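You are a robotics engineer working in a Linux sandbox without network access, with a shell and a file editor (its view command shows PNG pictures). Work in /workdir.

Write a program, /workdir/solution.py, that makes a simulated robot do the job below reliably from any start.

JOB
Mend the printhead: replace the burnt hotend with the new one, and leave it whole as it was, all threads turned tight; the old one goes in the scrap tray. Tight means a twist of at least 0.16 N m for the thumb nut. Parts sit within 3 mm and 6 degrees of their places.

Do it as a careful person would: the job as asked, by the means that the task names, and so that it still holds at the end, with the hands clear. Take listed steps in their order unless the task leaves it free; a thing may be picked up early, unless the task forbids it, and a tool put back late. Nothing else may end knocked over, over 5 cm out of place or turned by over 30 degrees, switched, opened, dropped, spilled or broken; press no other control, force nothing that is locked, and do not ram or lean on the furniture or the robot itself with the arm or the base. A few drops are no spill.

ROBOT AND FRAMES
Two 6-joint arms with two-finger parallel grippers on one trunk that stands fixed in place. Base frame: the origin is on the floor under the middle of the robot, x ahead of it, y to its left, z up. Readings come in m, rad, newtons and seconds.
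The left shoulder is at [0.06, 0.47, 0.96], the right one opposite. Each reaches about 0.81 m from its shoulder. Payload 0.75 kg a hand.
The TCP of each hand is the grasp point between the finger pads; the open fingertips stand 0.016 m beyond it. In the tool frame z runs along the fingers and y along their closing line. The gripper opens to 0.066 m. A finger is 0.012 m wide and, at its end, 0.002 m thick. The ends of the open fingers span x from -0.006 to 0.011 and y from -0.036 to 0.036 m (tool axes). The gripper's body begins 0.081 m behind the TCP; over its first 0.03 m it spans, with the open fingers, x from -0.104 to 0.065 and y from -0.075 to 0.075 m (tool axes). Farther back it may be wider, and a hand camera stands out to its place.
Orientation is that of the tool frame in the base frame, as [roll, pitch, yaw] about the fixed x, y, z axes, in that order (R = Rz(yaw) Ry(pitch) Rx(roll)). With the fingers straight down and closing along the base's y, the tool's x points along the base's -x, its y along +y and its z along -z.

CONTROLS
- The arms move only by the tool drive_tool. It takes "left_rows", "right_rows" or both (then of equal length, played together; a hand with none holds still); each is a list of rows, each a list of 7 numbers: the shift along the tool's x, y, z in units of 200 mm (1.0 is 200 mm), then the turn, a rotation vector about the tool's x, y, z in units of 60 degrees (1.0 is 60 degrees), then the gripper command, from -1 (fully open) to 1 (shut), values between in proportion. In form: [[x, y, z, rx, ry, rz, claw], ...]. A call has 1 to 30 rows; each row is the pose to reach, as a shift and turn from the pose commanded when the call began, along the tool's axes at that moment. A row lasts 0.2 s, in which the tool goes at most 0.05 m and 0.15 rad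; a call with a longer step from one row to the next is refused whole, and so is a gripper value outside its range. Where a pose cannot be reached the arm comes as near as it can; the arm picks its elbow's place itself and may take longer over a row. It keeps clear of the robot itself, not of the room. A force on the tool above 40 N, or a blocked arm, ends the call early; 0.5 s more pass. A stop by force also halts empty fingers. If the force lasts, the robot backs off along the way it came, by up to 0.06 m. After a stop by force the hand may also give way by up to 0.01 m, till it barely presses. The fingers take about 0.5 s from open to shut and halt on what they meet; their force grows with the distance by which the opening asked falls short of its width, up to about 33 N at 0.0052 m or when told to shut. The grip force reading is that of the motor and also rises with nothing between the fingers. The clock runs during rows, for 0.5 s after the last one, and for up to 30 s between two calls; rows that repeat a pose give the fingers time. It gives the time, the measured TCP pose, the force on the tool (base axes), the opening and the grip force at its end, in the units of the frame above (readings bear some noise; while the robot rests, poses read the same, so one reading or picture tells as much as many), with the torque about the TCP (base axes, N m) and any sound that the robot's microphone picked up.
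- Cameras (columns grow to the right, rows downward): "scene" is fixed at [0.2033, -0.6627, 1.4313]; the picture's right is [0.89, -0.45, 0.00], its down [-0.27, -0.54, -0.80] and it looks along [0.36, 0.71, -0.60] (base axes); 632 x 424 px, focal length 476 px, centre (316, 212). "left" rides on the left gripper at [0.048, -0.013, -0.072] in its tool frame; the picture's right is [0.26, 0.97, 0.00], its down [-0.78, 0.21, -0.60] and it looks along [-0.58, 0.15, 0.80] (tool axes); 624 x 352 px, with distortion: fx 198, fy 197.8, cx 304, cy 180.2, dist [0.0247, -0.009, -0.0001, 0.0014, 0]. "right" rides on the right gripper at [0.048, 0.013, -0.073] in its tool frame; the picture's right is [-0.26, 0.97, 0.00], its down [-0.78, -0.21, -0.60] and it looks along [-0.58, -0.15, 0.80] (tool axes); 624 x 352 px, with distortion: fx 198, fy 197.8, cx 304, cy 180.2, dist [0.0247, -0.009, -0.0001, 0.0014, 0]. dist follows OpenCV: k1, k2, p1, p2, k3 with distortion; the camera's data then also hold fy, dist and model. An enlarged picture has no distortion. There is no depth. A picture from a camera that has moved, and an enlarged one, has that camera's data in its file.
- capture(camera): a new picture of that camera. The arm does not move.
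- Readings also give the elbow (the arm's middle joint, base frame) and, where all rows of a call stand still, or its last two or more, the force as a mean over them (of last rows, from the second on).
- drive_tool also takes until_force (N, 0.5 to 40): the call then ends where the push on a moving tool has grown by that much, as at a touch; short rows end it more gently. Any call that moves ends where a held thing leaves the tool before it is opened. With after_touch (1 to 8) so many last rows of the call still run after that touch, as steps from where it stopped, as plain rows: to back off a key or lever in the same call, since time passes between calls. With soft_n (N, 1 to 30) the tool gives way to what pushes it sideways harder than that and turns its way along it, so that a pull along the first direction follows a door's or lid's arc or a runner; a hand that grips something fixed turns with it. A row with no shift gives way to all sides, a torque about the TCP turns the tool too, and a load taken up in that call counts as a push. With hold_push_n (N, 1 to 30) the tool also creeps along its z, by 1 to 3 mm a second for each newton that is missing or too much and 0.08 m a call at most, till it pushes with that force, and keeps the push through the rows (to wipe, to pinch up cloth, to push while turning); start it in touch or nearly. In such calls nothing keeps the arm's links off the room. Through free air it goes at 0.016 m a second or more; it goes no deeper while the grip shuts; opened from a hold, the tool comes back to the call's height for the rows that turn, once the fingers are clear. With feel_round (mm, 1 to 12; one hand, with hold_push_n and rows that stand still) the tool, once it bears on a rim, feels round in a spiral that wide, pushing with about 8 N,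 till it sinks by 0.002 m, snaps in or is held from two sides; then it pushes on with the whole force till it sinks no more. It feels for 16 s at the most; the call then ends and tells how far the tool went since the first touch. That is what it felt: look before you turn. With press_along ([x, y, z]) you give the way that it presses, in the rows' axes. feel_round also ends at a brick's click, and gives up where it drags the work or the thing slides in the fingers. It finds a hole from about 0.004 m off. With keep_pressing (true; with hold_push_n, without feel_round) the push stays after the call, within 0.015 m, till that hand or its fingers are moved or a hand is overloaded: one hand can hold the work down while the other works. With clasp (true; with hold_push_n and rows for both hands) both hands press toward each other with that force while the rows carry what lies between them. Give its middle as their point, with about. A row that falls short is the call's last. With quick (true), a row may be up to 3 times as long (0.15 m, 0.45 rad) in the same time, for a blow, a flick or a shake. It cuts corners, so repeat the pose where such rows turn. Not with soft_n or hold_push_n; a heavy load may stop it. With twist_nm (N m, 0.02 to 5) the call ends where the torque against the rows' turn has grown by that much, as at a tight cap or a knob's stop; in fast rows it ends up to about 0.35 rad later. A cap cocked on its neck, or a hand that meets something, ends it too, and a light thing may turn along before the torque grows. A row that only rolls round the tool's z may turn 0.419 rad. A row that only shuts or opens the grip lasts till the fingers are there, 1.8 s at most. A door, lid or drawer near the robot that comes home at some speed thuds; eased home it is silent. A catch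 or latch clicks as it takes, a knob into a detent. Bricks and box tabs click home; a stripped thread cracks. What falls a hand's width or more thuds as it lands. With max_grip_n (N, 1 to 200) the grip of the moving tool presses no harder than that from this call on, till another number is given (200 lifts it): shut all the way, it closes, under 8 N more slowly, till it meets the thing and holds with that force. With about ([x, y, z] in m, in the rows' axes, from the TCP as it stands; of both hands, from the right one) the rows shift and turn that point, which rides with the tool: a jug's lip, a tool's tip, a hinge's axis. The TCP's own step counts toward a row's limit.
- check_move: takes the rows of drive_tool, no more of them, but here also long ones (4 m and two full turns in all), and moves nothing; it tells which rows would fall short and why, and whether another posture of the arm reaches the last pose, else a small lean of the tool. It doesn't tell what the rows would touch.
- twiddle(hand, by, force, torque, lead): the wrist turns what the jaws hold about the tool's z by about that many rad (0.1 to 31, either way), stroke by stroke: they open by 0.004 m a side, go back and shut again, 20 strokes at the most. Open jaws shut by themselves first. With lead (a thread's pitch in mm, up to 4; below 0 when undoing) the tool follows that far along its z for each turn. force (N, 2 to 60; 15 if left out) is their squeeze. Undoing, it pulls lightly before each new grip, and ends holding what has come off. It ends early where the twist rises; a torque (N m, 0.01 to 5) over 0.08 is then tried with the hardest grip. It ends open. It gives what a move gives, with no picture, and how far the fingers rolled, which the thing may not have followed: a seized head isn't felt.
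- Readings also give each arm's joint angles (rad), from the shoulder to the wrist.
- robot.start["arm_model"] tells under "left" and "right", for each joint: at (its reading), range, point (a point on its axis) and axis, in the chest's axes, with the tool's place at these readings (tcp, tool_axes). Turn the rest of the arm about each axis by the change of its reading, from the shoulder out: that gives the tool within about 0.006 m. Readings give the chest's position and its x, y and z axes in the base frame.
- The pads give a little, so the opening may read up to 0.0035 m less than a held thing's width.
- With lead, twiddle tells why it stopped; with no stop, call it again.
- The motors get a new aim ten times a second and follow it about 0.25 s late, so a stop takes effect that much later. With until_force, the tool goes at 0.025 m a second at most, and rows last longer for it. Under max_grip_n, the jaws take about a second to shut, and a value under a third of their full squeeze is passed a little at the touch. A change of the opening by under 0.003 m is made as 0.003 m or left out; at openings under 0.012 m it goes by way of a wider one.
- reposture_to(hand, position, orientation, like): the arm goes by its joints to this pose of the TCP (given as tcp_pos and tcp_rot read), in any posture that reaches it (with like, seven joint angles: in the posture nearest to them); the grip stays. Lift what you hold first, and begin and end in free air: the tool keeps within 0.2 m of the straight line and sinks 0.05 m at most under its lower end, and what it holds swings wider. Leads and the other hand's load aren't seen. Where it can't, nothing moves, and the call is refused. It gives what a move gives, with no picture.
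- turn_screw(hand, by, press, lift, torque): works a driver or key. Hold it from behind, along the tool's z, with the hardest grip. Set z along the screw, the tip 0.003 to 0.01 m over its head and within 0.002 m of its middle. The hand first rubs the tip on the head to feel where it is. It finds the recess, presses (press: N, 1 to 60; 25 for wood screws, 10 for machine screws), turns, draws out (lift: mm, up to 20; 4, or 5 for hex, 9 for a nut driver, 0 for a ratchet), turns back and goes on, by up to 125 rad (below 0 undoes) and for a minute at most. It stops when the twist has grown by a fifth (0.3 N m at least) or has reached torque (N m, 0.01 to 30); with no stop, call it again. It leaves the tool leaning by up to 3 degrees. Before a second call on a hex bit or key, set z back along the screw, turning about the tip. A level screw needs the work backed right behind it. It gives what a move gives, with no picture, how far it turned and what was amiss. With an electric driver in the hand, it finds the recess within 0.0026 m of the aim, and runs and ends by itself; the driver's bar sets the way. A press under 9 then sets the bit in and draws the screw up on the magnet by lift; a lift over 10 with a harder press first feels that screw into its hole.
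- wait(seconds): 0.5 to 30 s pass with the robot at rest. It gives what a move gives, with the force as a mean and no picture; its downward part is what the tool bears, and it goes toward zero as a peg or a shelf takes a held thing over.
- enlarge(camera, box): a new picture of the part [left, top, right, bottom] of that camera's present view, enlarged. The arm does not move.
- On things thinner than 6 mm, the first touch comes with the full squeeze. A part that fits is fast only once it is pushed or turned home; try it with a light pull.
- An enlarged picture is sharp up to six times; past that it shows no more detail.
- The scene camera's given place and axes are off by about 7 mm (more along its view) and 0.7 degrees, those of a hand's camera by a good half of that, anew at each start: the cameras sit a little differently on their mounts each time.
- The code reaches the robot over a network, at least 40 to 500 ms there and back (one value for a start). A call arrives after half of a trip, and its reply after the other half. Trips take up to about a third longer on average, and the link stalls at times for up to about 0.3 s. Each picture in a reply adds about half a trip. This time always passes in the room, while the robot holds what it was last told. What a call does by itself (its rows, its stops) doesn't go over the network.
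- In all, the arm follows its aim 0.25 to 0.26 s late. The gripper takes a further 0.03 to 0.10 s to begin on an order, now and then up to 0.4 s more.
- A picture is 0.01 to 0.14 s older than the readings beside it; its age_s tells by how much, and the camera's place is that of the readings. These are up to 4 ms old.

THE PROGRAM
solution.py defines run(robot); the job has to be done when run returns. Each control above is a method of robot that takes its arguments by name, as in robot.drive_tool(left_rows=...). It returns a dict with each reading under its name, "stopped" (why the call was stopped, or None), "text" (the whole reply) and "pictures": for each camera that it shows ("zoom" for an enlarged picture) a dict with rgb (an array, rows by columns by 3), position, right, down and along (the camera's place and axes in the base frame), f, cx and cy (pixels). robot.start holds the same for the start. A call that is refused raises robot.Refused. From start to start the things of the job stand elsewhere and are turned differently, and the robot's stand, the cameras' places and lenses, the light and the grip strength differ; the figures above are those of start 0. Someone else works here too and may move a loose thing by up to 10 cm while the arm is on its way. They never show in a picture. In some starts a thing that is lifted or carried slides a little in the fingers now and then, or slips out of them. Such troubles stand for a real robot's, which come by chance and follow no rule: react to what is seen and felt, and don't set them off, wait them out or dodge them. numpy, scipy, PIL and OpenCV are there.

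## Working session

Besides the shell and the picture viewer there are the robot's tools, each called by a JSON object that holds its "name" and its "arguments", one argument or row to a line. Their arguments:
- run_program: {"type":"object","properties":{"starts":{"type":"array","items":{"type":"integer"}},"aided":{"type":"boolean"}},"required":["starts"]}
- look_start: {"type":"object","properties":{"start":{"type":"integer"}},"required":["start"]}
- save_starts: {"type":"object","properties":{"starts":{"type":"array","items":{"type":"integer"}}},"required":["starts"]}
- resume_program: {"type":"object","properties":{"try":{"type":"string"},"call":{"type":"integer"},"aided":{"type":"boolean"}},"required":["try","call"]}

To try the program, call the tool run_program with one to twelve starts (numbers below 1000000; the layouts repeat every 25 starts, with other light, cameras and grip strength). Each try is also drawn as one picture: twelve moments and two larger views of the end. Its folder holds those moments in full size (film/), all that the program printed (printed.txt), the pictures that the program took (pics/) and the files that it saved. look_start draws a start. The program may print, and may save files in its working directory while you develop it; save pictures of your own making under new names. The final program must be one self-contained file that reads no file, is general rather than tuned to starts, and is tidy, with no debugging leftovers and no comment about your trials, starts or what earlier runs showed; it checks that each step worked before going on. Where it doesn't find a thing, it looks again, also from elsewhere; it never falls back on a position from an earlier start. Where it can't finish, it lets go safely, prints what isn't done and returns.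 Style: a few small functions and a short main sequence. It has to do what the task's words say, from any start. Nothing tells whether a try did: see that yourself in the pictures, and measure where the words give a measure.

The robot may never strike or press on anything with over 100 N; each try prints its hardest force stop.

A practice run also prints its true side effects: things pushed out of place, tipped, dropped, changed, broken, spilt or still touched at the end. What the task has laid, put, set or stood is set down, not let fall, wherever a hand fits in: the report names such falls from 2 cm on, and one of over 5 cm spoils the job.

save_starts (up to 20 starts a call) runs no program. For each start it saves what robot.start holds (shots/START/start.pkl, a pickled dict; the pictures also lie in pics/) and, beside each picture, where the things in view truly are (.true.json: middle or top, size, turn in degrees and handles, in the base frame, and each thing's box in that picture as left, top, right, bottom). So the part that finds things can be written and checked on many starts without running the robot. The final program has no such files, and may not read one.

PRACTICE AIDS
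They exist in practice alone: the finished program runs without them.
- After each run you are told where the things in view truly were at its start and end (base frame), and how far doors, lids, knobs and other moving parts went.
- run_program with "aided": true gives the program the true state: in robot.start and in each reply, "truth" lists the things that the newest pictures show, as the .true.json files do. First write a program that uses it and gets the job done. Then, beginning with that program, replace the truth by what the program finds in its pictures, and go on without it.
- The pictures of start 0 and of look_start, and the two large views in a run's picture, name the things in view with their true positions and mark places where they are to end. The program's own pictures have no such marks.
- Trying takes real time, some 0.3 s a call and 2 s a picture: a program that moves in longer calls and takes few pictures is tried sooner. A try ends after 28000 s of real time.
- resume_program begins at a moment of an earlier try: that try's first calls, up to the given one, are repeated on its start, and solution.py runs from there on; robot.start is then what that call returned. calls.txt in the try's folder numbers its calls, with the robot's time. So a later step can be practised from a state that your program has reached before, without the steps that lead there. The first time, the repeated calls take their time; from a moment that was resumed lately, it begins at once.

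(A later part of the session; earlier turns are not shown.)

View /workdir/tmp/a.png

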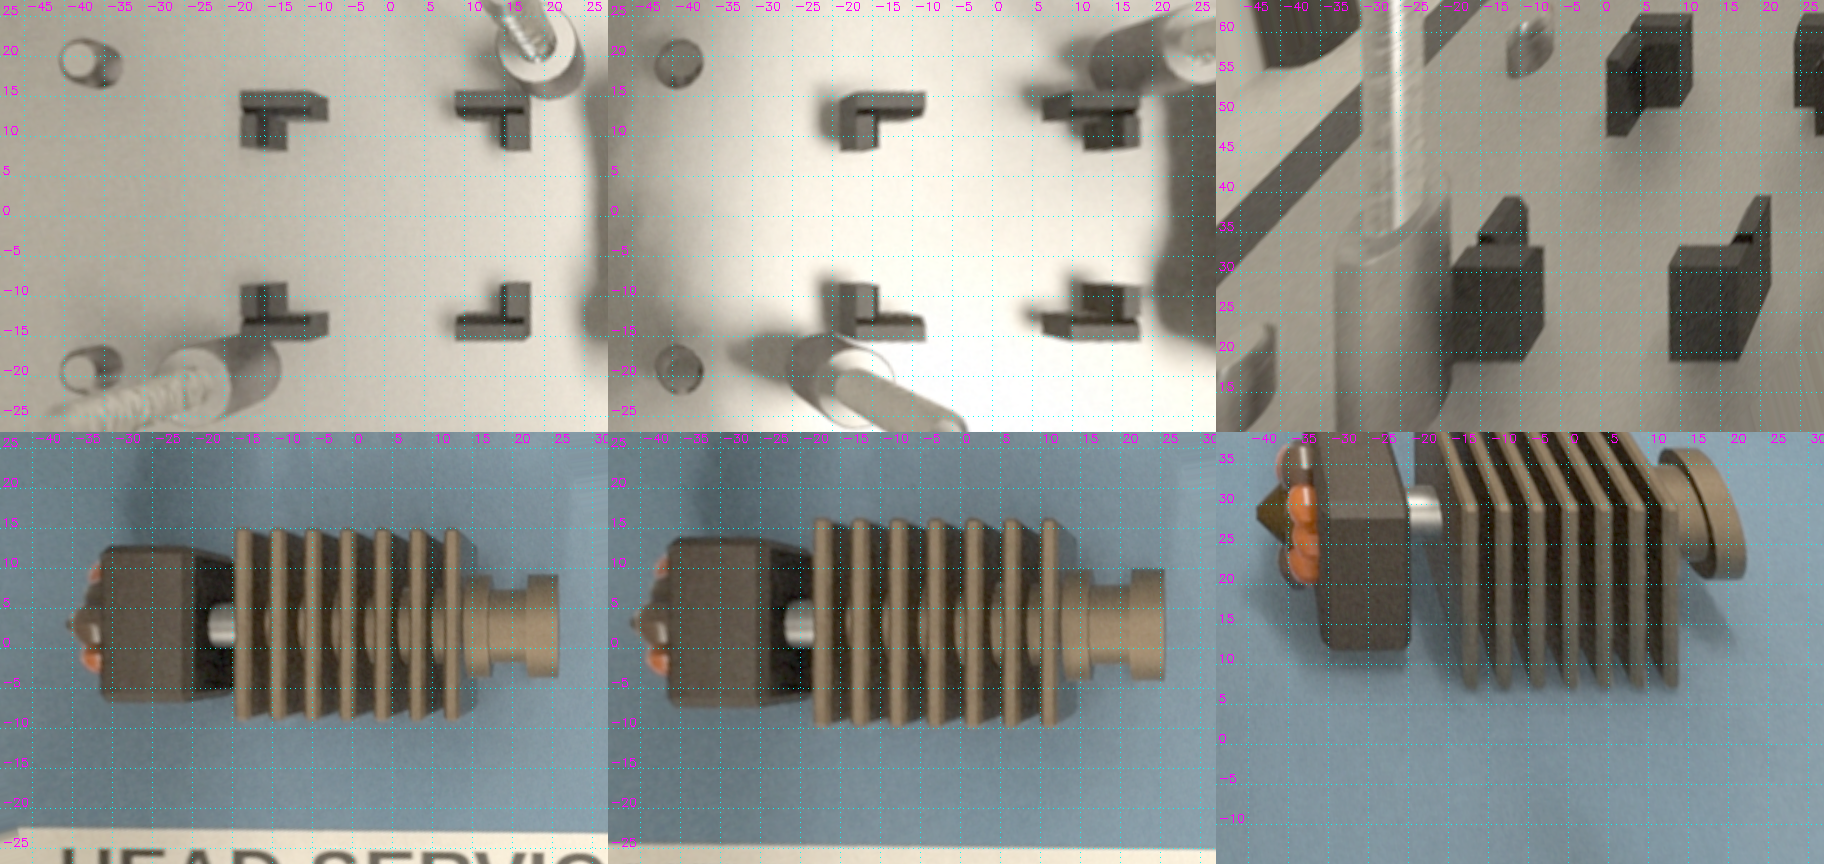

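```bash
cd /workdir; ls; wc -l src/*.py; cat b.sh; cat src/vis.py
```

```text
b.sh
pics
runs
shots
solution.py
src
src_v1
start0
tmp
   70 src/dev.py
  124 src/devrun.py
   93 src/est.py
  279 src/hand.py
  257 src/job.py
   79 src/parts.py
  291 src/vis.py
   24 src/x1.py
   32 src/x10.py
   35 src/x11.py
   23 src/x2.py
   27 src/x3.py
   16 src/x4.py
   25 src/x5.py
   37 src/x6.py
   34 src/x7.py
   41 src/x8.py
   33 src/x9.py
 1520 total
#!/bin/bash
cd /workdir; cat src/vis.py src/est.py src/parts.py src/hand.py src/job.py "$@" > solution.py; python3 -c "import solution"
import functools
from dataclasses import dataclass

import cv2
import numpy as np
from scipy.spatial import ConvexHull
from scipy.spatial.transform import Rotation

MM = 0.001
DEG = np.pi / 180


# ---------------------------------------------------------------- geometry

def pose(p=(0, 0, 0), R=None):
    T = np.eye(4)
    T[:3, 3] = p
    if R is not None:
        T[:3, :3] = R
    return T


def rot(v):
    return Rotation.from_rotvec(v).as_matrix()


def rotvec(R):
    return Rotation.from_matrix(R).as_rotvec()


def planar(x, y, z, yaw):
    return pose((x, y, z), rot((0, 0, yaw)))


def yaw_of(T):
    return np.arctan2(T[1, 0], T[0, 0])


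def inv(T):
    return pose(-T[:3, :3].T @ T[:3, 3], T[:3, :3].T)


def apply(T, X):
    return np.asarray(X) @ T[:3, :3].T + T[:3, 3]


def gap(A, B):
    """Shift and turn, in the outer frame's axes, that take pose A to pose B."""
    return np.r_[B[:3, 3] - A[:3, 3], rotvec(B[:3, :3] @ A[:3, :3].T)]


def moved(T, d):
    return pose(T[:3, 3] + d[:3], rot(d[3:]) @ T[:3, :3])


def norm(v):
    return np.linalg.norm(v, axis=-1)


# ---------------------------------------------------------------- shapes (sizes in mm)

def outline(lx, ly, r, z, at=(0, 0), n=5):
    """Rectangle at height z whose corners are cut by arcs of n points."""
    pts = []
    for k, (sx, sy) in enumerate([(1, 1), (-1, 1), (-1, -1), (1, -1)]):
        for a in (k + np.linspace(0, 1, n)) * np.pi / 2:
            pts.append((at[0] + sx * (lx / 2 - r) + r * np.cos(a), at[1] + sy * (ly / 2 - r) + r * np.sin(a), z))
    return np.array(pts)


def circle(r, z, at=(0, 0), n=24):
    a = np.arange(n) * 2 * np.pi / n
    return np.c_[at[0] + r * np.cos(a), at[1] + r * np.sin(a), np.full(n, z)]


def slab(lx, ly, r, z0, z1, at=(0, 0), top=0.0, foot=0.0, n=5):
    """Corner points of a rounded block with chamfers at its top and foot."""
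    levels = [(z0, foot), (z1, top)] + [(z, 0) for z, c in [(z0 + foot, foot), (z1 - top, top)] if c]
    return np.vstack([outline(lx - 2 * c, ly - 2 * c, max(r - c, 0.05), z, at, n) for z, c in levels])


def rod(r, z0, z1, at=(0, 0), n=24):
    return np.vstack([circle(r, z0, at, n), circle(r, z1, at, n)])


class Model:
    """Convex solids, and loops drawn on upward faces, as points along their edges."""

    def __init__(self, solids, loops=(), shades=(), pitch=1.5):
        up = np.array([0, 0, 1.0])
        self.solids = [pts * MM for pts in [*solids, *shades]]
        self.planes, edges, base = [], [], 0
        for k, pts in enumerate([*solids, *shades]):
            hull = ConvexHull(pts)
            self.planes.append(np.unique(hull.equations.round(5), axis=0) * [1, 1, 1, MM])
            normal = hull.equations[:, :3]
            for f, others in enumerate(hull.neighbors if k < len(solids) else ()):
                for j, g in enumerate(others):
                    if g > f and normal[f] @ normal[g] < 0.999:
                        edges.append((*(base + np.delete(hull.simplices[f], j)), normal[f], normal[g], k))
            base += len(pts) * (k < len(solids))
        for pts in loops:
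            edges += [(base + i, base + (i + 1) % len(pts), up, up, -1) for i in range(len(pts))]
            base += len(pts)
        self.corners = np.vstack([*solids, *loops]) * MM
        a, b, n1, n2, owner = map(np.array, zip(*edges))
        span = self.corners[b] - self.corners[a]
        count = np.maximum(1, np.round(norm(span) / (pitch * MM))).astype(int)
        e = np.repeat(np.arange(len(a)), count)
        self.ends = a[e], b[e], np.concatenate([(np.arange(c) + 0.5) / c for c in count])[:, None]
        self.points = self.corners[a[e]] + span[e] * self.ends[2]
        self.tangent = (span / norm(span)[:, None])[e]
        self.length = (norm(span) / count)[e] / (pitch * MM)
        self.n1, self.n2, self.owner = n1[e], n2[e], owner[e]
        self.crease = (np.sum(self.n1 * self.n2, 1) < 0.5) | (self.owner < 0)

    def facing(self, eye):
        """Which edge points make an outline or a sharp crease as seen from eye, and which an outline."""
        ray = eye - self.points
        f1, f2 = np.sum(ray * self.n1, 1) > 0, np.sum(ray * self.n2, 1) > 0
        return (f1 != f2) | (f1 & f2 & self.crease), f1 != f2

    def hides(self, eye, X, grow=-0.1 * MM):
        """Which of the points X lie behind this model as seen from eye."""
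        hidden = np.zeros(len(X), bool)
        for planes in self.planes:
            d0 = X @ planes[:, :3].T + planes[:, 3] - grow
            d1 = eye @ planes[:, :3].T + planes[:, 3] - grow
            t = d0 / (d0 - d1 + 1e-12)
            enter = np.where(d0 > 0, np.where(d1 > 0, 9, t), 0).max(1)
            leave = np.where((d1 > 0) & (d0 <= 0), t, 1).min(1)
            hidden |= enter < leave
        return hidden

    def holds(self, X, grow):
        """Whether any of the points X lies within grow of this model."""
        return any(np.any((X @ planes[:, :3].T + planes[:, 3]).max(1) < grow) for planes in self.planes)


def touching(these, those, margin):
    """Whether two lists of posed models come within margin of each other."""
    for a, A in these:
        for b, B in those:
            T = inv(B) @ A
            if b.holds(apply(T, a.points[::4]), margin) or a.holds(apply(inv(T), b.points[::4]), margin):
                return True
    return False


# ---------------------------------------------------------------- pictures

class Picture:
    """An enlarged (distortion-free) picture; poses are given in its camera's frame."""

    def __init__(self, data):
        self.rgb = data['rgb']
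        self.f = np.array([data['f'], data.get('fy', data['f'])])
        self.c = np.array([data['cx'], data['cy']]) - 0.5
        self.size = np.array(self.rgb.shape[1::-1])
        self.given = pose(data['position'], Rotation.from_matrix(
            np.c_[data['right'], data['down'], data['along']]).as_matrix())
        self.tone = cv2.GaussianBlur(self.rgb.astype(np.float32), (0, 0), 0.7)

    def project(self, X):
        return X[..., :2] / np.maximum(X[..., 2:], 1e-3) * self.f + self.c

    def ray(self, px):
        px = np.asarray(px, float)
        return np.concatenate([(px - self.c) / self.f, np.ones(px.shape[:-1] + (1,))], -1)

    def sample(self, image, px):
        px = px.astype(np.float32)
        return cv2.remap(image, px[..., 0], px[..., 1], cv2.INTER_LINEAR, borderMode=cv2.BORDER_REPLICATE)

    def patches(self, colour, others, grow=5):
        """The pixels of each of the patches of a colour that the other things do not cover."""
        mask = colour(*self.tone.transpose(2, 0, 1) / np.median(self.tone)).astype(np.uint8)
        for model, T, _ in others:
            for solid in model.solids:
                px = np.clip(self.project(apply(T, solid)), -9999, 9999).astype(np.int32)
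                cv2.fillConvexPoly(mask, cv2.convexHull(px), 0)
                cv2.polylines(mask, [cv2.convexHull(px)], True, 0, grow)
        mask = cv2.morphologyEx(mask, cv2.MORPH_OPEN, np.ones((2, 2)))
        count, label = cv2.connectedComponents(cv2.dilate(mask, np.ones((grow, grow))))
        return [np.argwhere((label == k) & (mask > 0))[:, ::-1] for k in range(1, count)]

    def visible(self, model, T, others=()):
        """Indices of the model's edge points that show, and their weights."""
        shown, rim = model.facing(inv(T)[:3, 3])
        i = np.flatnonzero(shown)
        X = apply(T, model.points[i])
        px = self.project(X)
        i = i[(X[:, 2] > 0.02) & np.all((px > 4) & (px < self.size - 5), 1)]
        i = i[~model.hides(inv(T)[:3, 3], model.points[i])]
        for other, To, grow in others:
            i = i[~other.hides(inv(To)[:3, 3], apply(inv(To) @ T, model.points[i]), grow)]
        return i, model.length[i] * np.where(rim[i] | (model.owner[i] < 0), 1.0, 0.5)

    def normals(self, X, tangent):
        px = self.project(X)
        t = self.project(X + 1e-4 * tangent) - px
        t /= norm(t)[..., None] + 1e-9
        return px, t[..., ::-1] * [1, -1]

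    def edges(self, px, n, reach):
        """Offsets and strengths of colour edges along the normals n through the pixels px."""
        s = np.arange(-reach - 2, reach + 3)
        line = px[:, None] + s[None, :, None] * n[:, None]
        t = (n[:, ::-1] * [1, -1])[:, None]
        profile = sum(self.sample(self.tone, line + k * t) for k in (-1.5, 0, 1.5)) / 3
        g = norm(profile[:, 2:] - profile[:, :-2])
        left, mid, right = g[:, :-2], g[:, 1:-1], g[:, 2:]
        contrast = mid / (profile[:, 2:-2].mean(2) + 30)
        peak = (mid > left) & (mid >= right) & (contrast > 0.05)
        offset = s[2:-2] + 0.5 * (left - right) / np.minimum(left - 2 * mid + right, -1e-6)
        return np.where(peak, offset, 1e3), np.where(peak, contrast / (contrast + 0.25), 0)

    def showing(self, group, T, others):
        """Visible edge points, their tangents and weights, of models posed within a group."""
        out = []
        for k, (model, A) in enumerate(group):
            mates = [(m, T @ B, -0.1 * MM) for j, (m, B) in enumerate(group) if j != k]
            i, w = self.visible(model, T @ A, mates + list(others))
            out.append((apply(A, model.points[i]), model.tangent[i] @ A[:3, :3].T, w))
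        return [np.concatenate(x) for x in zip(*out)]

    def fit(self, group, T, prior, cov, others, blur=4.0):
        """Draw a group's edges onto the picture's, from pose T. Gives pose, covariance and matched share."""
        pull = np.linalg.inv(cov)
        for k, width in enumerate(np.r_[np.geomspace(blur, 1, 7), 1, 1]):
            if k % 3 == 0:
                P, tangent, w = self.showing(group, T, others)
            if w.sum() < 15:
                return T, cov, 0.0
            X = apply(T, P)
            px, n = self.normals(X, tangent @ T[:3, :3].T)
            offsets, strength = self.edges(px, n, int(2.5 * width) + 1)
            score = strength * np.exp(-0.5 * (offsets / width) ** 2)
            best = np.arange(len(X)), score.argmax(1)
            g = np.c_[n * self.f, -np.sum(n * (px - self.c), 1)] / X[:, 2:]
            J = np.c_[g, np.cross(X - T[:3, 3], g)]
            W = w * score[best] / (2 * width) ** 2
            info = J.T @ (J * W[:, None]) + pull
            T = moved(T, np.linalg.solve(info, J.T @ (W * offsets[best]) + pull @ gap(T, prior)))
        return T, np.linalg.inv(info), float(w @ (score[best] > 0.1) / w.sum())

    def edge_maps(self):
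        """Nearness to an edge, for each of eight directions."""
        gx, gy = (cv2.Sobel(self.tone, -1, *d) / 4 for d in [(1, 0), (0, 1)])
        level = self.tone.mean(2) + 30
        maps = []
        for a in np.arange(8) * np.pi / 8:
            along = norm(gx * np.cos(a) + gy * np.sin(a)) - norm(gy * np.cos(a) - gx * np.sin(a))
            c = np.maximum(along / level - 0.03, 0).astype(np.float32)
            maps.append(cv2.GaussianBlur(cv2.dilate(c / (c + 0.15), np.ones((3, 3))), (0, 0), 1.5))
        return np.array(maps)

    def search(self, group, prior, cov, others, tries=6000, keep=4):
        """The likeliest poses among many drawn about the prior, with their scores."""
        P, tangent, w = self.showing(group, prior, others)
        if w.sum() < 15:
            return []
        rng = np.random.default_rng(0)
        i = rng.choice(len(P), 160, p=w / w.sum())
        root = np.linalg.cholesky(cov)
        z = rng.normal(size=(tries, 6))
        for spread in (0.3, 0.12, 0):
            d = z @ root.T
            R = (rot(d[:, 3:]) @ prior[:3, :3]).transpose(0, 2, 1)
            px, n = self.normals(P[i] @ R + (prior[:3, 3] + d[:, :3])[:, None], tangent[i] @ R)
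            u, v = np.clip(np.round(px), 0, self.size - 1).astype(int).transpose(2, 0, 1)
            way = np.round(np.arctan2(n[..., 1], n[..., 0]) * 8 / np.pi).astype(int) % 8
            score = self.edge_maps[way, v, u].mean(1)
            top = np.argsort(-score)[:40]
            if spread:
                z = np.repeat(z[top], tries // 120, 0)
                z += spread * rng.normal(size=z.shape)
        picks = []
        for k in np.argsort(-score)[:300]:
            if len(picks) < keep and all(norm(z[k] - z[j]) > 0.6 for j in picks):
                picks.append(k)
        return [(score[k], moved(prior, d[k])) for k in picks]

    def locate(self, group, prior, cov, others=(), sure=0.8, start=None):
        """Fit a group near its prior pose, searching wider if that does not match well."""
        best = self.fit(group, prior if start is None else start, prior, cov, others)
        if best[2] < sure:
            for _, T in self.search(group, prior, cov, others):
                best = max(best, self.fit(group, T, prior, cov, others, 3.0), key=lambda f: f[2])
        return best
```

```bash
cd /workdir; cat src/est.py src/parts.py
```

```text
# ---------------------------------------------------------------- where things are

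def spread(shift, turn):
    """Covariance of a pose from standard deviations in mm and degrees, one value or three of each."""
    return np.diag(np.r_[np.ones(3) * shift * MM, np.ones(3) * turn * DEG] ** 2)


def both(R):
    return np.kron(np.eye(2), R)


def lever(r):
    """Carries a small shift and turn over to a point r away."""
    L = np.eye(6)
    L[:3, 3:] = np.cross(r, np.eye(3))
    return L


class Belief:
    """One Kalman filter over the arms' joint errors, the camera mounts and the poses of things."""

    def __init__(self):
        self.value, self.slot, self.cov = {}, {}, np.zeros((0, 0))

    def __getitem__(self, key):
        return self.value[key]

    def set(self, key, value, cov):
        if key not in self.slot:
            self.slot[key] = slice(len(self.cov), len(self.cov) + 6)
            self.cov = np.pad(self.cov, (0, 6))
        self.value[key] = value
        self.fade(key, np.zeros(6), cov)

    def fade(self, key, keep, cov):
        s = self.slot[key]
        self.cov[s] *= keep[:, None]
        self.cov[:, s] *= keep
        self.cov[s, s] += cov

    def loosen(self, key, cov):
        self.fade(key, np.ones(6), cov)

    def link(self, effects):
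        """Sensitivity matrix and covariance of a pose that depends on the given entries."""
        A = np.zeros((6, len(self.cov)))
        for key, effect in effects.items():
            A[:, self.slot[key]] = effect
        return A, A @ self.cov @ A.T + spread(0.02, 0.01)

    def learn(self, effects, change, after):
        A, before = self.link(effects)
        K = self.cov @ A.T @ np.linalg.inv(before)
        self.cov -= K @ (before - after) @ K.T
        self.cov = (self.cov + self.cov.T) / 2
        for key, s in self.slot.items():
            v, d = self.value[key], K[s] @ change
            self.value[key] = moved(v, d) if v.ndim == 2 else v + d


class Chain:
    """Kinematics of one arm."""

    def __init__(self, model, chest):
        i = [k for k, (low, high) in enumerate(model['range']) if high > low]
        self.index = i
        self.q0, self.limits = np.array(model['at'])[i], np.array(model['range'])[i]
        self.point = np.array(model['point'])[i] + chest
        self.axis = np.array(model['axis'])[i] / norm(np.array(model['axis'])[i])[:, None]
        self.tool = pose(np.add(model['tcp'], chest), Rotation.from_matrix(np.transpose(model['tool_axes'])).as_matrix())

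    def forward(self, q):
        """Tool pose and Jacobian."""
        M, points, axes = np.eye(4), [], []
        for p, a, R in zip(self.point, self.axis, rot(self.axis * (q - self.q0)[:, None])):
            points.append(apply(M, p))
            axes.append(M[:3, :3] @ a)
            M = M @ pose(p - R @ p, R)
        T = M @ self.tool
        return T, np.c_[np.cross(axes, T[:3, 3] - points), axes].T

    def inverse(self, T, q):
        """Joints near q that give pose T, or None."""
        for _ in range(40):
            F, J = self.forward(q)
            e = gap(F, T)
            if norm(e) < 1e-6:
                return q
            step = np.linalg.solve(J.T @ J + 1e-6 * np.eye(6), J.T @ e)
            q = q + step * min(1, 0.4 / np.abs(step).max())
        return None


# ---------------------------------------------------------------- the things of the job

BENCH = 0.74                                    # height of the bench top
MAT_TOP = BENCH + 8 * MM
STUDS = [(20, 20), (-20, -20)]                  # on the stand, mm; x runs from the duct to the extruder
STUD_TOP = 85 * MM
HOLES = STUDS + [(20, -20), (-20, 20)]
TIP = 16 * MM                                   # the fingertips stand this far beyond the TCP
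PAD = 3 * MM                                    # and their middle this far along the tool's x


def finger(side):
    blade = [(x, side * y, z) for z, xs, ys in [(16, (-1.85, 8.1), (0, 1.65)), (-39, (-21.55, 18.9), (5.4, 26.15))]
             for x in xs for y in ys]
    model = Model([np.array(blade)], shades=[slab(56, 26, 1, -66, -33, (0, side * 18), n=2)])
    model.crease[:] = False
    model.length *= model.points[:, 2] > -0.024
    return model


def holes(r, z):
    return [circle(r, z, at, 12) for at in HOLES]


FINGERS = {side: finger(side) for side in (1, -1)}
STAND = Model(
    [slab(159.7, 100, 8.2, 3, 17, (10, 0), top=3), slab(135.5, 67.4, 5, 17, 20, (12, 0)),
     slab(42, 42, 5, 20, 46.5, (53, 0), n=2)]
    + [slab(41.7, 12.6, 3.7, 46.5, 56.4, (53, v), top=2, n=3) for v in (14.5, -14.5)]
    + [rod(2.3, 44, 85, at, 12) for at in STUDS],
    [circle(2.9, 56.4, (53 + u, v), 10) for u in (16.4, -16.4) for v in (16.4, -16.4)])
NUT = Model([rod(11.87, 3, 13)], [circle(2.75, 13, n=12)], pitch=1.0)
GUARD = Model([slab(54, 54, 5.1, 0, 8)],
              holes(2.65, 8) + [circle(r, 8, n=n) for r, n in [(21.8, 48), (15.3, 40), (13.3, 40), (7.8, 24), (6.1, 24)]])
FAN = Model([slab(49.9, 49.9, 5.1, 0, 15)], holes(2.65, 15))
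CLAMP = Model([slab(53.9, 53.9, 5, 0, 8)], holes(2.65, 8))
DUCT = Model([slab(17.9, 51.9, 2.5, 24, 31, top=0.9, n=3)]
             + [slab(18, 12.4, 0.05, 0, 24, (0, v), n=2) for v in (19.7, -19.7)])
HOTEND = Model([slab(28, 24, 0.05, 0, 24, n=2)])
TRAY = Model([slab(106, 96, 5, 0, 28)])
PALM = Model([slab(170, 150, 20, -130, -81, (-20, 0), n=3), slab(50, 70, 5, -100, -58, (50, 0), n=2)], pitch=2.5)

COLOURS = {
    'red': lambda r, g, b: (r > 3 * g) & (r > 2.5 * b) & (r > 0.3),
    'warm': lambda r, g, b: (r > 2.2 * b) & (g > 1.3 * b) & (r > 0.3),
    'teal': lambda r, g, b: (g > 1.6 * r) & (g > 0.9 * b) & (g > 0.15),
    'blue': lambda r, g, b: (b > 1.25 * r) & (b > 1.05 * g) & (b > 0.2),
    'dark': lambda r, g, b: (r + g + b < 1.2) & (b < 1.3 * r),
    'grey': lambda r, g, b: b < 1.15 * r,
}


@dataclass(eq=False)
class Thing:
    name: str
    model: Model
    colour: str                 # of the patch by which it is spotted
    patch: tuple                # middle of that patch, mm
    turns: int = 1              # how many times it looks the same in a full turn; 0 if round
    seat: tuple = None          # its place on the stand, mm
    width: float = 0            # between the fingers, mm
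    hold: tuple = None          # where the fingertips go, mm
    rise: float = 0             # height over the bench, mm, at which its foot is free of the stand's guides
    on_stand: np.ndarray = None     # its pose on the stand while it is there
    known: bool = False         # whether its pose on the bench is known

    @property
    def home(self):
        return pose(np.array(self.seat) * MM)

    @property
    def height(self):
        return self.model.corners[:, 2].max()

    @property
    def radius(self):
        return norm(self.model.corners[:, :2]).max()
```

```bash
cd /workdir; cat src/hand.py
```

```text
# ---------------------------------------------------------------- moving a hand

class Trouble(Exception):
    """A step did not work."""


class Stopped(Trouble):
    """The controller ended a move early."""


def pointing(azimuth, tilt=0.0):
    """Tool axes with the fingers down, leaning by tilt towards the azimuth in which the camera looks."""
    return rot((0, 0, azimuth)) @ rot((0, -tilt, 0)) @ np.diag([-1.0, 1, -1])


def raised(T, dz):
    return pose(T[:3, 3] + (0, 0, dz), T[:3, :3])


class Hand:
    """One arm with its gripper and camera. Poses are true ones, as far as the belief knows them."""

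    PLAY = np.array([3.5, 22, 10, 4, 6, 5]) * 1e-3      # a moving joint trails its aim by this much, rad
    SAG = np.array([0, -15, 4, 0, -3, 0]) * 1e-3
    WANDER = 2.5e-3                                     # joint error that changes with posture, rad
    STROKE = 0.066

    def __init__(self, robot, side, belief):
        self.robot, self.side, self.belief = robot, side, belief
        self.chain = Chain(robot.start['arm_model'][side], np.array(robot.start['chest position']))
        self.offset, self.wander, self.mount = [(side, k) for k in ('offset', 'wander', 'mount')]
        camera = robot.start['pictures'][side]
        self.lens = Picture(camera)
        self.q, self.claw, self.held, self.held_at = self.chain.q0, -1.0, None, None
        belief.set(self.offset, np.zeros(6), np.diag(np.array([10, 20, 20, 40, 40, 50]) * 1e-3) ** 2)
        belief.set(self.wander, np.zeros(6), np.eye(6) * self.WANDER ** 2)
        self.read(robot.start)
        self.given_mount = inv(self.chain.forward(self.q)[0]) @ self.lens.given
        belief.set(self.mount, self.given_mount, spread(4, 0.4))
        self.sag, self.play, self.aim = self.SAG.copy(), self.PLAY.copy(), self.q.copy()

    def read(self, reply):
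        self.reply = reply
        self.opening = reply[self.side + '_opening']
        self.note(pose(reply[self.side + '_tcp_pos'],
                       Rotation.from_euler('xyz', reply[self.side + '_tcp_rot']).as_matrix()),
                  np.array(reply[self.side + '_joint angles'])[self.chain.index])

    def note(self, reading, near):
        q = self.chain.inverse(reading, near)
        q = near if q is None else q
        travel = np.abs(q - self.q)
        keep = np.exp(-travel / 0.1)
        self.belief.value[self.wander] = self.belief[self.wander] * keep
        self.belief.fade(self.wander, keep, np.diag(self.WANDER ** 2 * (1 - keep ** 2) + 6e-4 ** 2))
        self.belief.loosen(self.offset, np.diag(travel * [1, 1, 1, 1, 1, 0.02]) * 3e-3 ** 2)
        self.q = q

    @property
    def error(self):
        return self.belief[self.offset] + self.belief[self.wander]

    @property
    def tool(self):
        return self.chain.forward(self.q + self.error)[0]

    @property
    def camera(self):
        return self.tool @ self.belief[self.mount]

    @property
    def grip(self):
        """Pose of the held thing in the tool's frame."""
        return self.belief[self.mount] @ self.held_at

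    def joints_for(self, T):
        """Motor angles, elbow up and well within their ranges, that put the tool at T; else None."""
        foot, axis = self.chain.point[0], self.chain.axis[0, 2]
        wrist = apply(T, (0, 0, -0.2)) - foot
        q = np.array([np.arctan2(wrist[1], wrist[0]) * axis, 0.6, 1.1, 0, 1.2, 0])
        q[5] = rotvec(self.chain.forward(q)[0][:3, :3].T @ T[:3, :3])[2] * self.roll_sense
        q = self.chain.inverse(T, q)
        if q is None:
            return None
        q = q - self.error
        q[5] = (q[5] + np.pi) % (2 * np.pi) - np.pi
        low, high = self.chain.limits.T
        return q if np.all((q > low + 0.1) & (q < high - 0.1)) and q[2] > 0.42 and q[4] > 0.2 else None

    @property
    def roll_sense(self):
        return np.sign(self.chain.axis[5] @ self.chain.tool[:3, 2])

    def send(self, aims, **options):
        """Drive through a list of joint aims, in steps that the controller allows."""
        path, last = [], self.chain.forward(self.aim)[0]
        for a, b in zip([self.aim, *aims], aims):
            T = self.chain.forward(b)[0]
            d = gap(last, T)
            n = int(max(norm(d[:3]) / 0.045, norm(d[3:]) / 0.14)) + 1
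            path += [a + (b - a) * k / n for k in range(1, n + 1)]
            last = T
        while path:
            origin, rows = inv(self.chain.forward(self.aim)[0]), []
            for q in path[:30]:
                D = origin @ self.chain.forward(q)[0]
                if rows and (np.abs(q - self.aim).max() > 2.6):
                    break
                rows.append([*map(float, D[:3, 3] / 0.2), *map(float, rotvec(D[:3, :3]) / (60 * DEG)), self.claw])
            self.aim, path = path[len(rows) - 1], path[len(rows):]
            self.drive(rows, **options)

    def drive(self, rows, **options):
        self.read(self.robot.drive_tool(**{self.side + '_rows': rows}, **options))
        stopped = self.reply['stopped'] or ('out of reach' in self.reply['text'] and 'out of reach')
        if stopped:
            self.aim = self.q.copy()
            raise Stopped(stopped)

    def roll(self, to, step=0.41, **options):
        """Set the fingers, then turn the last joint alone to this angle."""
        turn = (to - self.aim[5]) * self.roll_sense
        self.aim = np.r_[self.aim[:5], to]
        self.drive([[0, 0, 0, 0, 0, float(a / (60 * DEG)), self.claw]
                    for a in np.linspace(0, turn, int(abs(turn) / step) + 2)], **options)

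    def follow(self, joints, free=True):
        """Run through motor angles, taking up each joint's play on the way and easing it at the end."""
        at, ways, way = self.q.copy(), [], np.zeros(6)
        for q in joints:
            go = np.abs(q - at) > 3e-4
            way, at = np.where(go, np.sign(q - at), way), np.where(go, q, at)
            ways.append(way)
        aims = [q + self.sag + w * self.play for q, w in zip([self.q, *joints], [ways[0], *ways])]
        start = self.q
        self.send(aims + [aims[-1]] * 2 + [joints[-1] + self.sag])
        if free:
            short = np.clip(joints[-1] - self.q, -0.015, 0.015) * np.abs(way)
            far = np.abs(joints[-1] - start) > 0.05
            self.sag += short * np.where(far, 0.6, 0.4)
            self.play = np.clip(self.play + short * way * np.where(far, 0.1, 0.3), 0.4 * self.PLAY, 1.6 * self.PLAY)

    def move(self, *targets, pace=0.03, free=True, floor=lambda p: 0):
        """Take the tool along straight lines through the targets, pace metres a row, but not under the floor."""
        joints, q0, T0 = [], self.q, self.tool
        for T in targets:
            q1 = self.joints_for(T)
            if q1 is None:
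                raise Trouble(f'the {self.side} hand cannot reach {np.round(T[:3, 3], 3)}')
            d = gap(T0, T)
            n = int(max(norm(d[:3]) / pace, norm(d[3:]) / 0.13, abs(q1[5] - q0[5]) / 0.13)) + 1
            for t in np.arange(1, n + 1) / n:
                q = q0 + (q1 - q0) * t + self.error
                p = T0[:3, 3] + d[:3] * t
                if norm(d[:2]) > 5 * MM:
                    p[2] = max(p[2], floor(p))
                line = self.chain.inverse(pose(p, self.chain.forward(q)[0][:3, :3]), q)
                joints.append((q if line is None else line) - self.error)
            q0, T0 = q1, T
        self.follow(joints, free)

    def trim(self, T, point=(0, 0, TIP), within=0.4 * MM, tries=4, free=True):
        """Correct small misses of T at a point of the tool; the jerky wrist joints rest if they can."""
        for _ in range(tries):
            q = self.joints_for(T)
            if q is None:
                return
            step = q - self.q
            step[3:] *= np.abs(step[3:]) > 0.008
            miss = apply(T, point) - apply(self.tool, point)
            if norm(miss * [1, 1, 0.5]) < within and not step[3:].any():
                return
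            F, J = self.chain.forward(self.q + self.error)
            J = (lever(F[:3, :3] @ point) @ J)[:3]
            step[:3] = np.linalg.solve(J[:, :3], miss - J[:, 3:] @ step[3:])
            self.follow([self.q + step], free)

    def spread_to(self, width):
        """The fingers go to this opening with the next move."""
        self.claw, self.held = float(1 - 2 * min(width, self.STROKE) / self.STROKE), None

    def open(self, width=STROKE):
        self.spread_to(width)
        self.send([self.aim] * 2)

    def shut(self, force):
        self.claw = 1.0
        self.send([self.aim] * 2, max_grip_n=force)

    def hold(self, thing, T):
        """Note that the thing, last seen at T, is now between the fingers."""
        grip = inv(self.tool) @ T
        across = grip[:3, :3][:, np.abs(grip[1, :3]).argmax()] if thing.turns else np.array([0, 1.0, 0])
        hold = np.array(thing.hold) * MM
        R = rot(np.cross(across, (0, np.sign(across[1]), 0))) @ grip[:3, :3]
        grip = pose(apply(grip, hold) * [1, 0, 1] - R @ hold, R)
        self.held, self.held_at = thing, inv(self.belief[self.mount]) @ grip

    def grips(self, thing):
        return abs(self.opening - (thing.width - 1.5) * MM) < 3 * MM

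    def shape(self, T, opening):
        """The hand's solids with the tool at T."""
        return [(PALM, T)] + [(model, T @ A) for model, A in self.fingers(opening)]

    def vantage(self, point, distance, turn=0.0):
        """A tool pose from which the camera has a free view of the point."""
        way = np.subtract(point, self.chain.point[0])
        for tilt in np.arange(0, 60, 10) * DEG:
            R = pointing(np.arctan2(way[1], way[0]) + turn, tilt)
            T = pose(point - R @ (self.given_mount[:3, 3] + np.array([-0.2, 0, 0.98]) * distance), R)
            if self.joints_for(T) is not None:
                return T
        return None

    # ------------------------------------------------------------ its camera

    def photo(self, points=None, margin=12):
        """A picture enlarged round these points of the room, or the whole view."""
        size = self.lens.size
        low, high = np.zeros(2), size
        if points is not None:
            px = np.clip(self.lens.project(apply(inv(self.camera), points)), 0, size)
            low, high = px.min(0) - margin, px.max(0) + margin
        span = size * np.clip(((high - low) / size).max(), 0.22, 1)
        corner = np.clip((low + high - span) / 2, 0, size - span)
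        box = [int(v) for v in np.r_[corner, corner + span]]
        picture = Picture(self.robot.enlarge(camera=self.side, box=box)['pictures']['zoom'])
        self.note(picture.given @ inv(self.given_mount), self.q)
        return picture

    def fingers(self, opening=None):
        return [(model, pose((0, side * (opening or self.opening) / 2, 0))) for side, model in FINGERS.items()]

    def on_plane(self, picture, px, z):
        """Where the rays through these pixels meet the height z."""
        C = self.camera
        rays = picture.ray(px) @ C[:3, :3].T
        return C[:3, 3] + rays * (z - C[2, 3]) / np.minimum(rays[..., 2:], -0.05)

    def in_front(self, load=True):
        """The fingers, and what they hold, as things that hide others from the camera."""
        parts = self.fingers() + ([(self.held.model, self.grip)] if self.held and load else [])
        return [(model, inv(self.belief[self.mount]) @ A, 0.8 * MM) for model, A in parts]

    def effects(self, T, key=None):
        """How the belief's entries shift pose T in the camera's frame; without key, T rides on the tool."""
        F, J = self.chain.forward(self.q + self.error)
        C = self.camera
        to_camera = both(C[:3, :3].T)
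        effects = {self.mount: -to_camera @ lever(T[:3, 3] - C[:3, 3]) @ both(F[:3, :3])}
        if key is not None:
            arm = -to_camera @ lever(T[:3, 3] - F[:3, 3]) @ J
            effects.update({key: to_camera, self.offset: arm, self.wander: arm})
        return effects

    def calibrate(self):
        """Find where the camera sits on the hand, from the outline of the fingertips."""
        picture = self.photo(apply(self.tool, [(8, 40, 16), (8, -40, 16), (-10, 0, -10)] * np.array(MM)), 22)
        effects, prior = self.effects(self.tool), inv(self.belief[self.mount])
        T, cov, match = picture.locate(self.fingers(), prior, self.belief.link(effects)[1], sure=0.97)
        if match > 0.8:
            self.belief.learn(effects, gap(prior, T), cov)
        return match > 0.8

    def check_load(self):
        """Measure how the held thing sits in the fingers."""
        model = self.held.model
        picture = self.photo(apply(self.tool @ self.grip, model.corners))
        to_camera = both(self.belief[self.mount][:3, :3].T)
        for slack in (1, 4):
            cov = to_camera @ spread(np.array([1.5 * slack, 0.4, slack]), np.array([0.7, 2 * slack, 0.7])) @ to_camera.T
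            T, _, match = picture.locate([(model, pose())], self.held_at, cov, self.in_front(load=False))
            if match > 0.7:
                self.held_at = T
                return True
        return False
```

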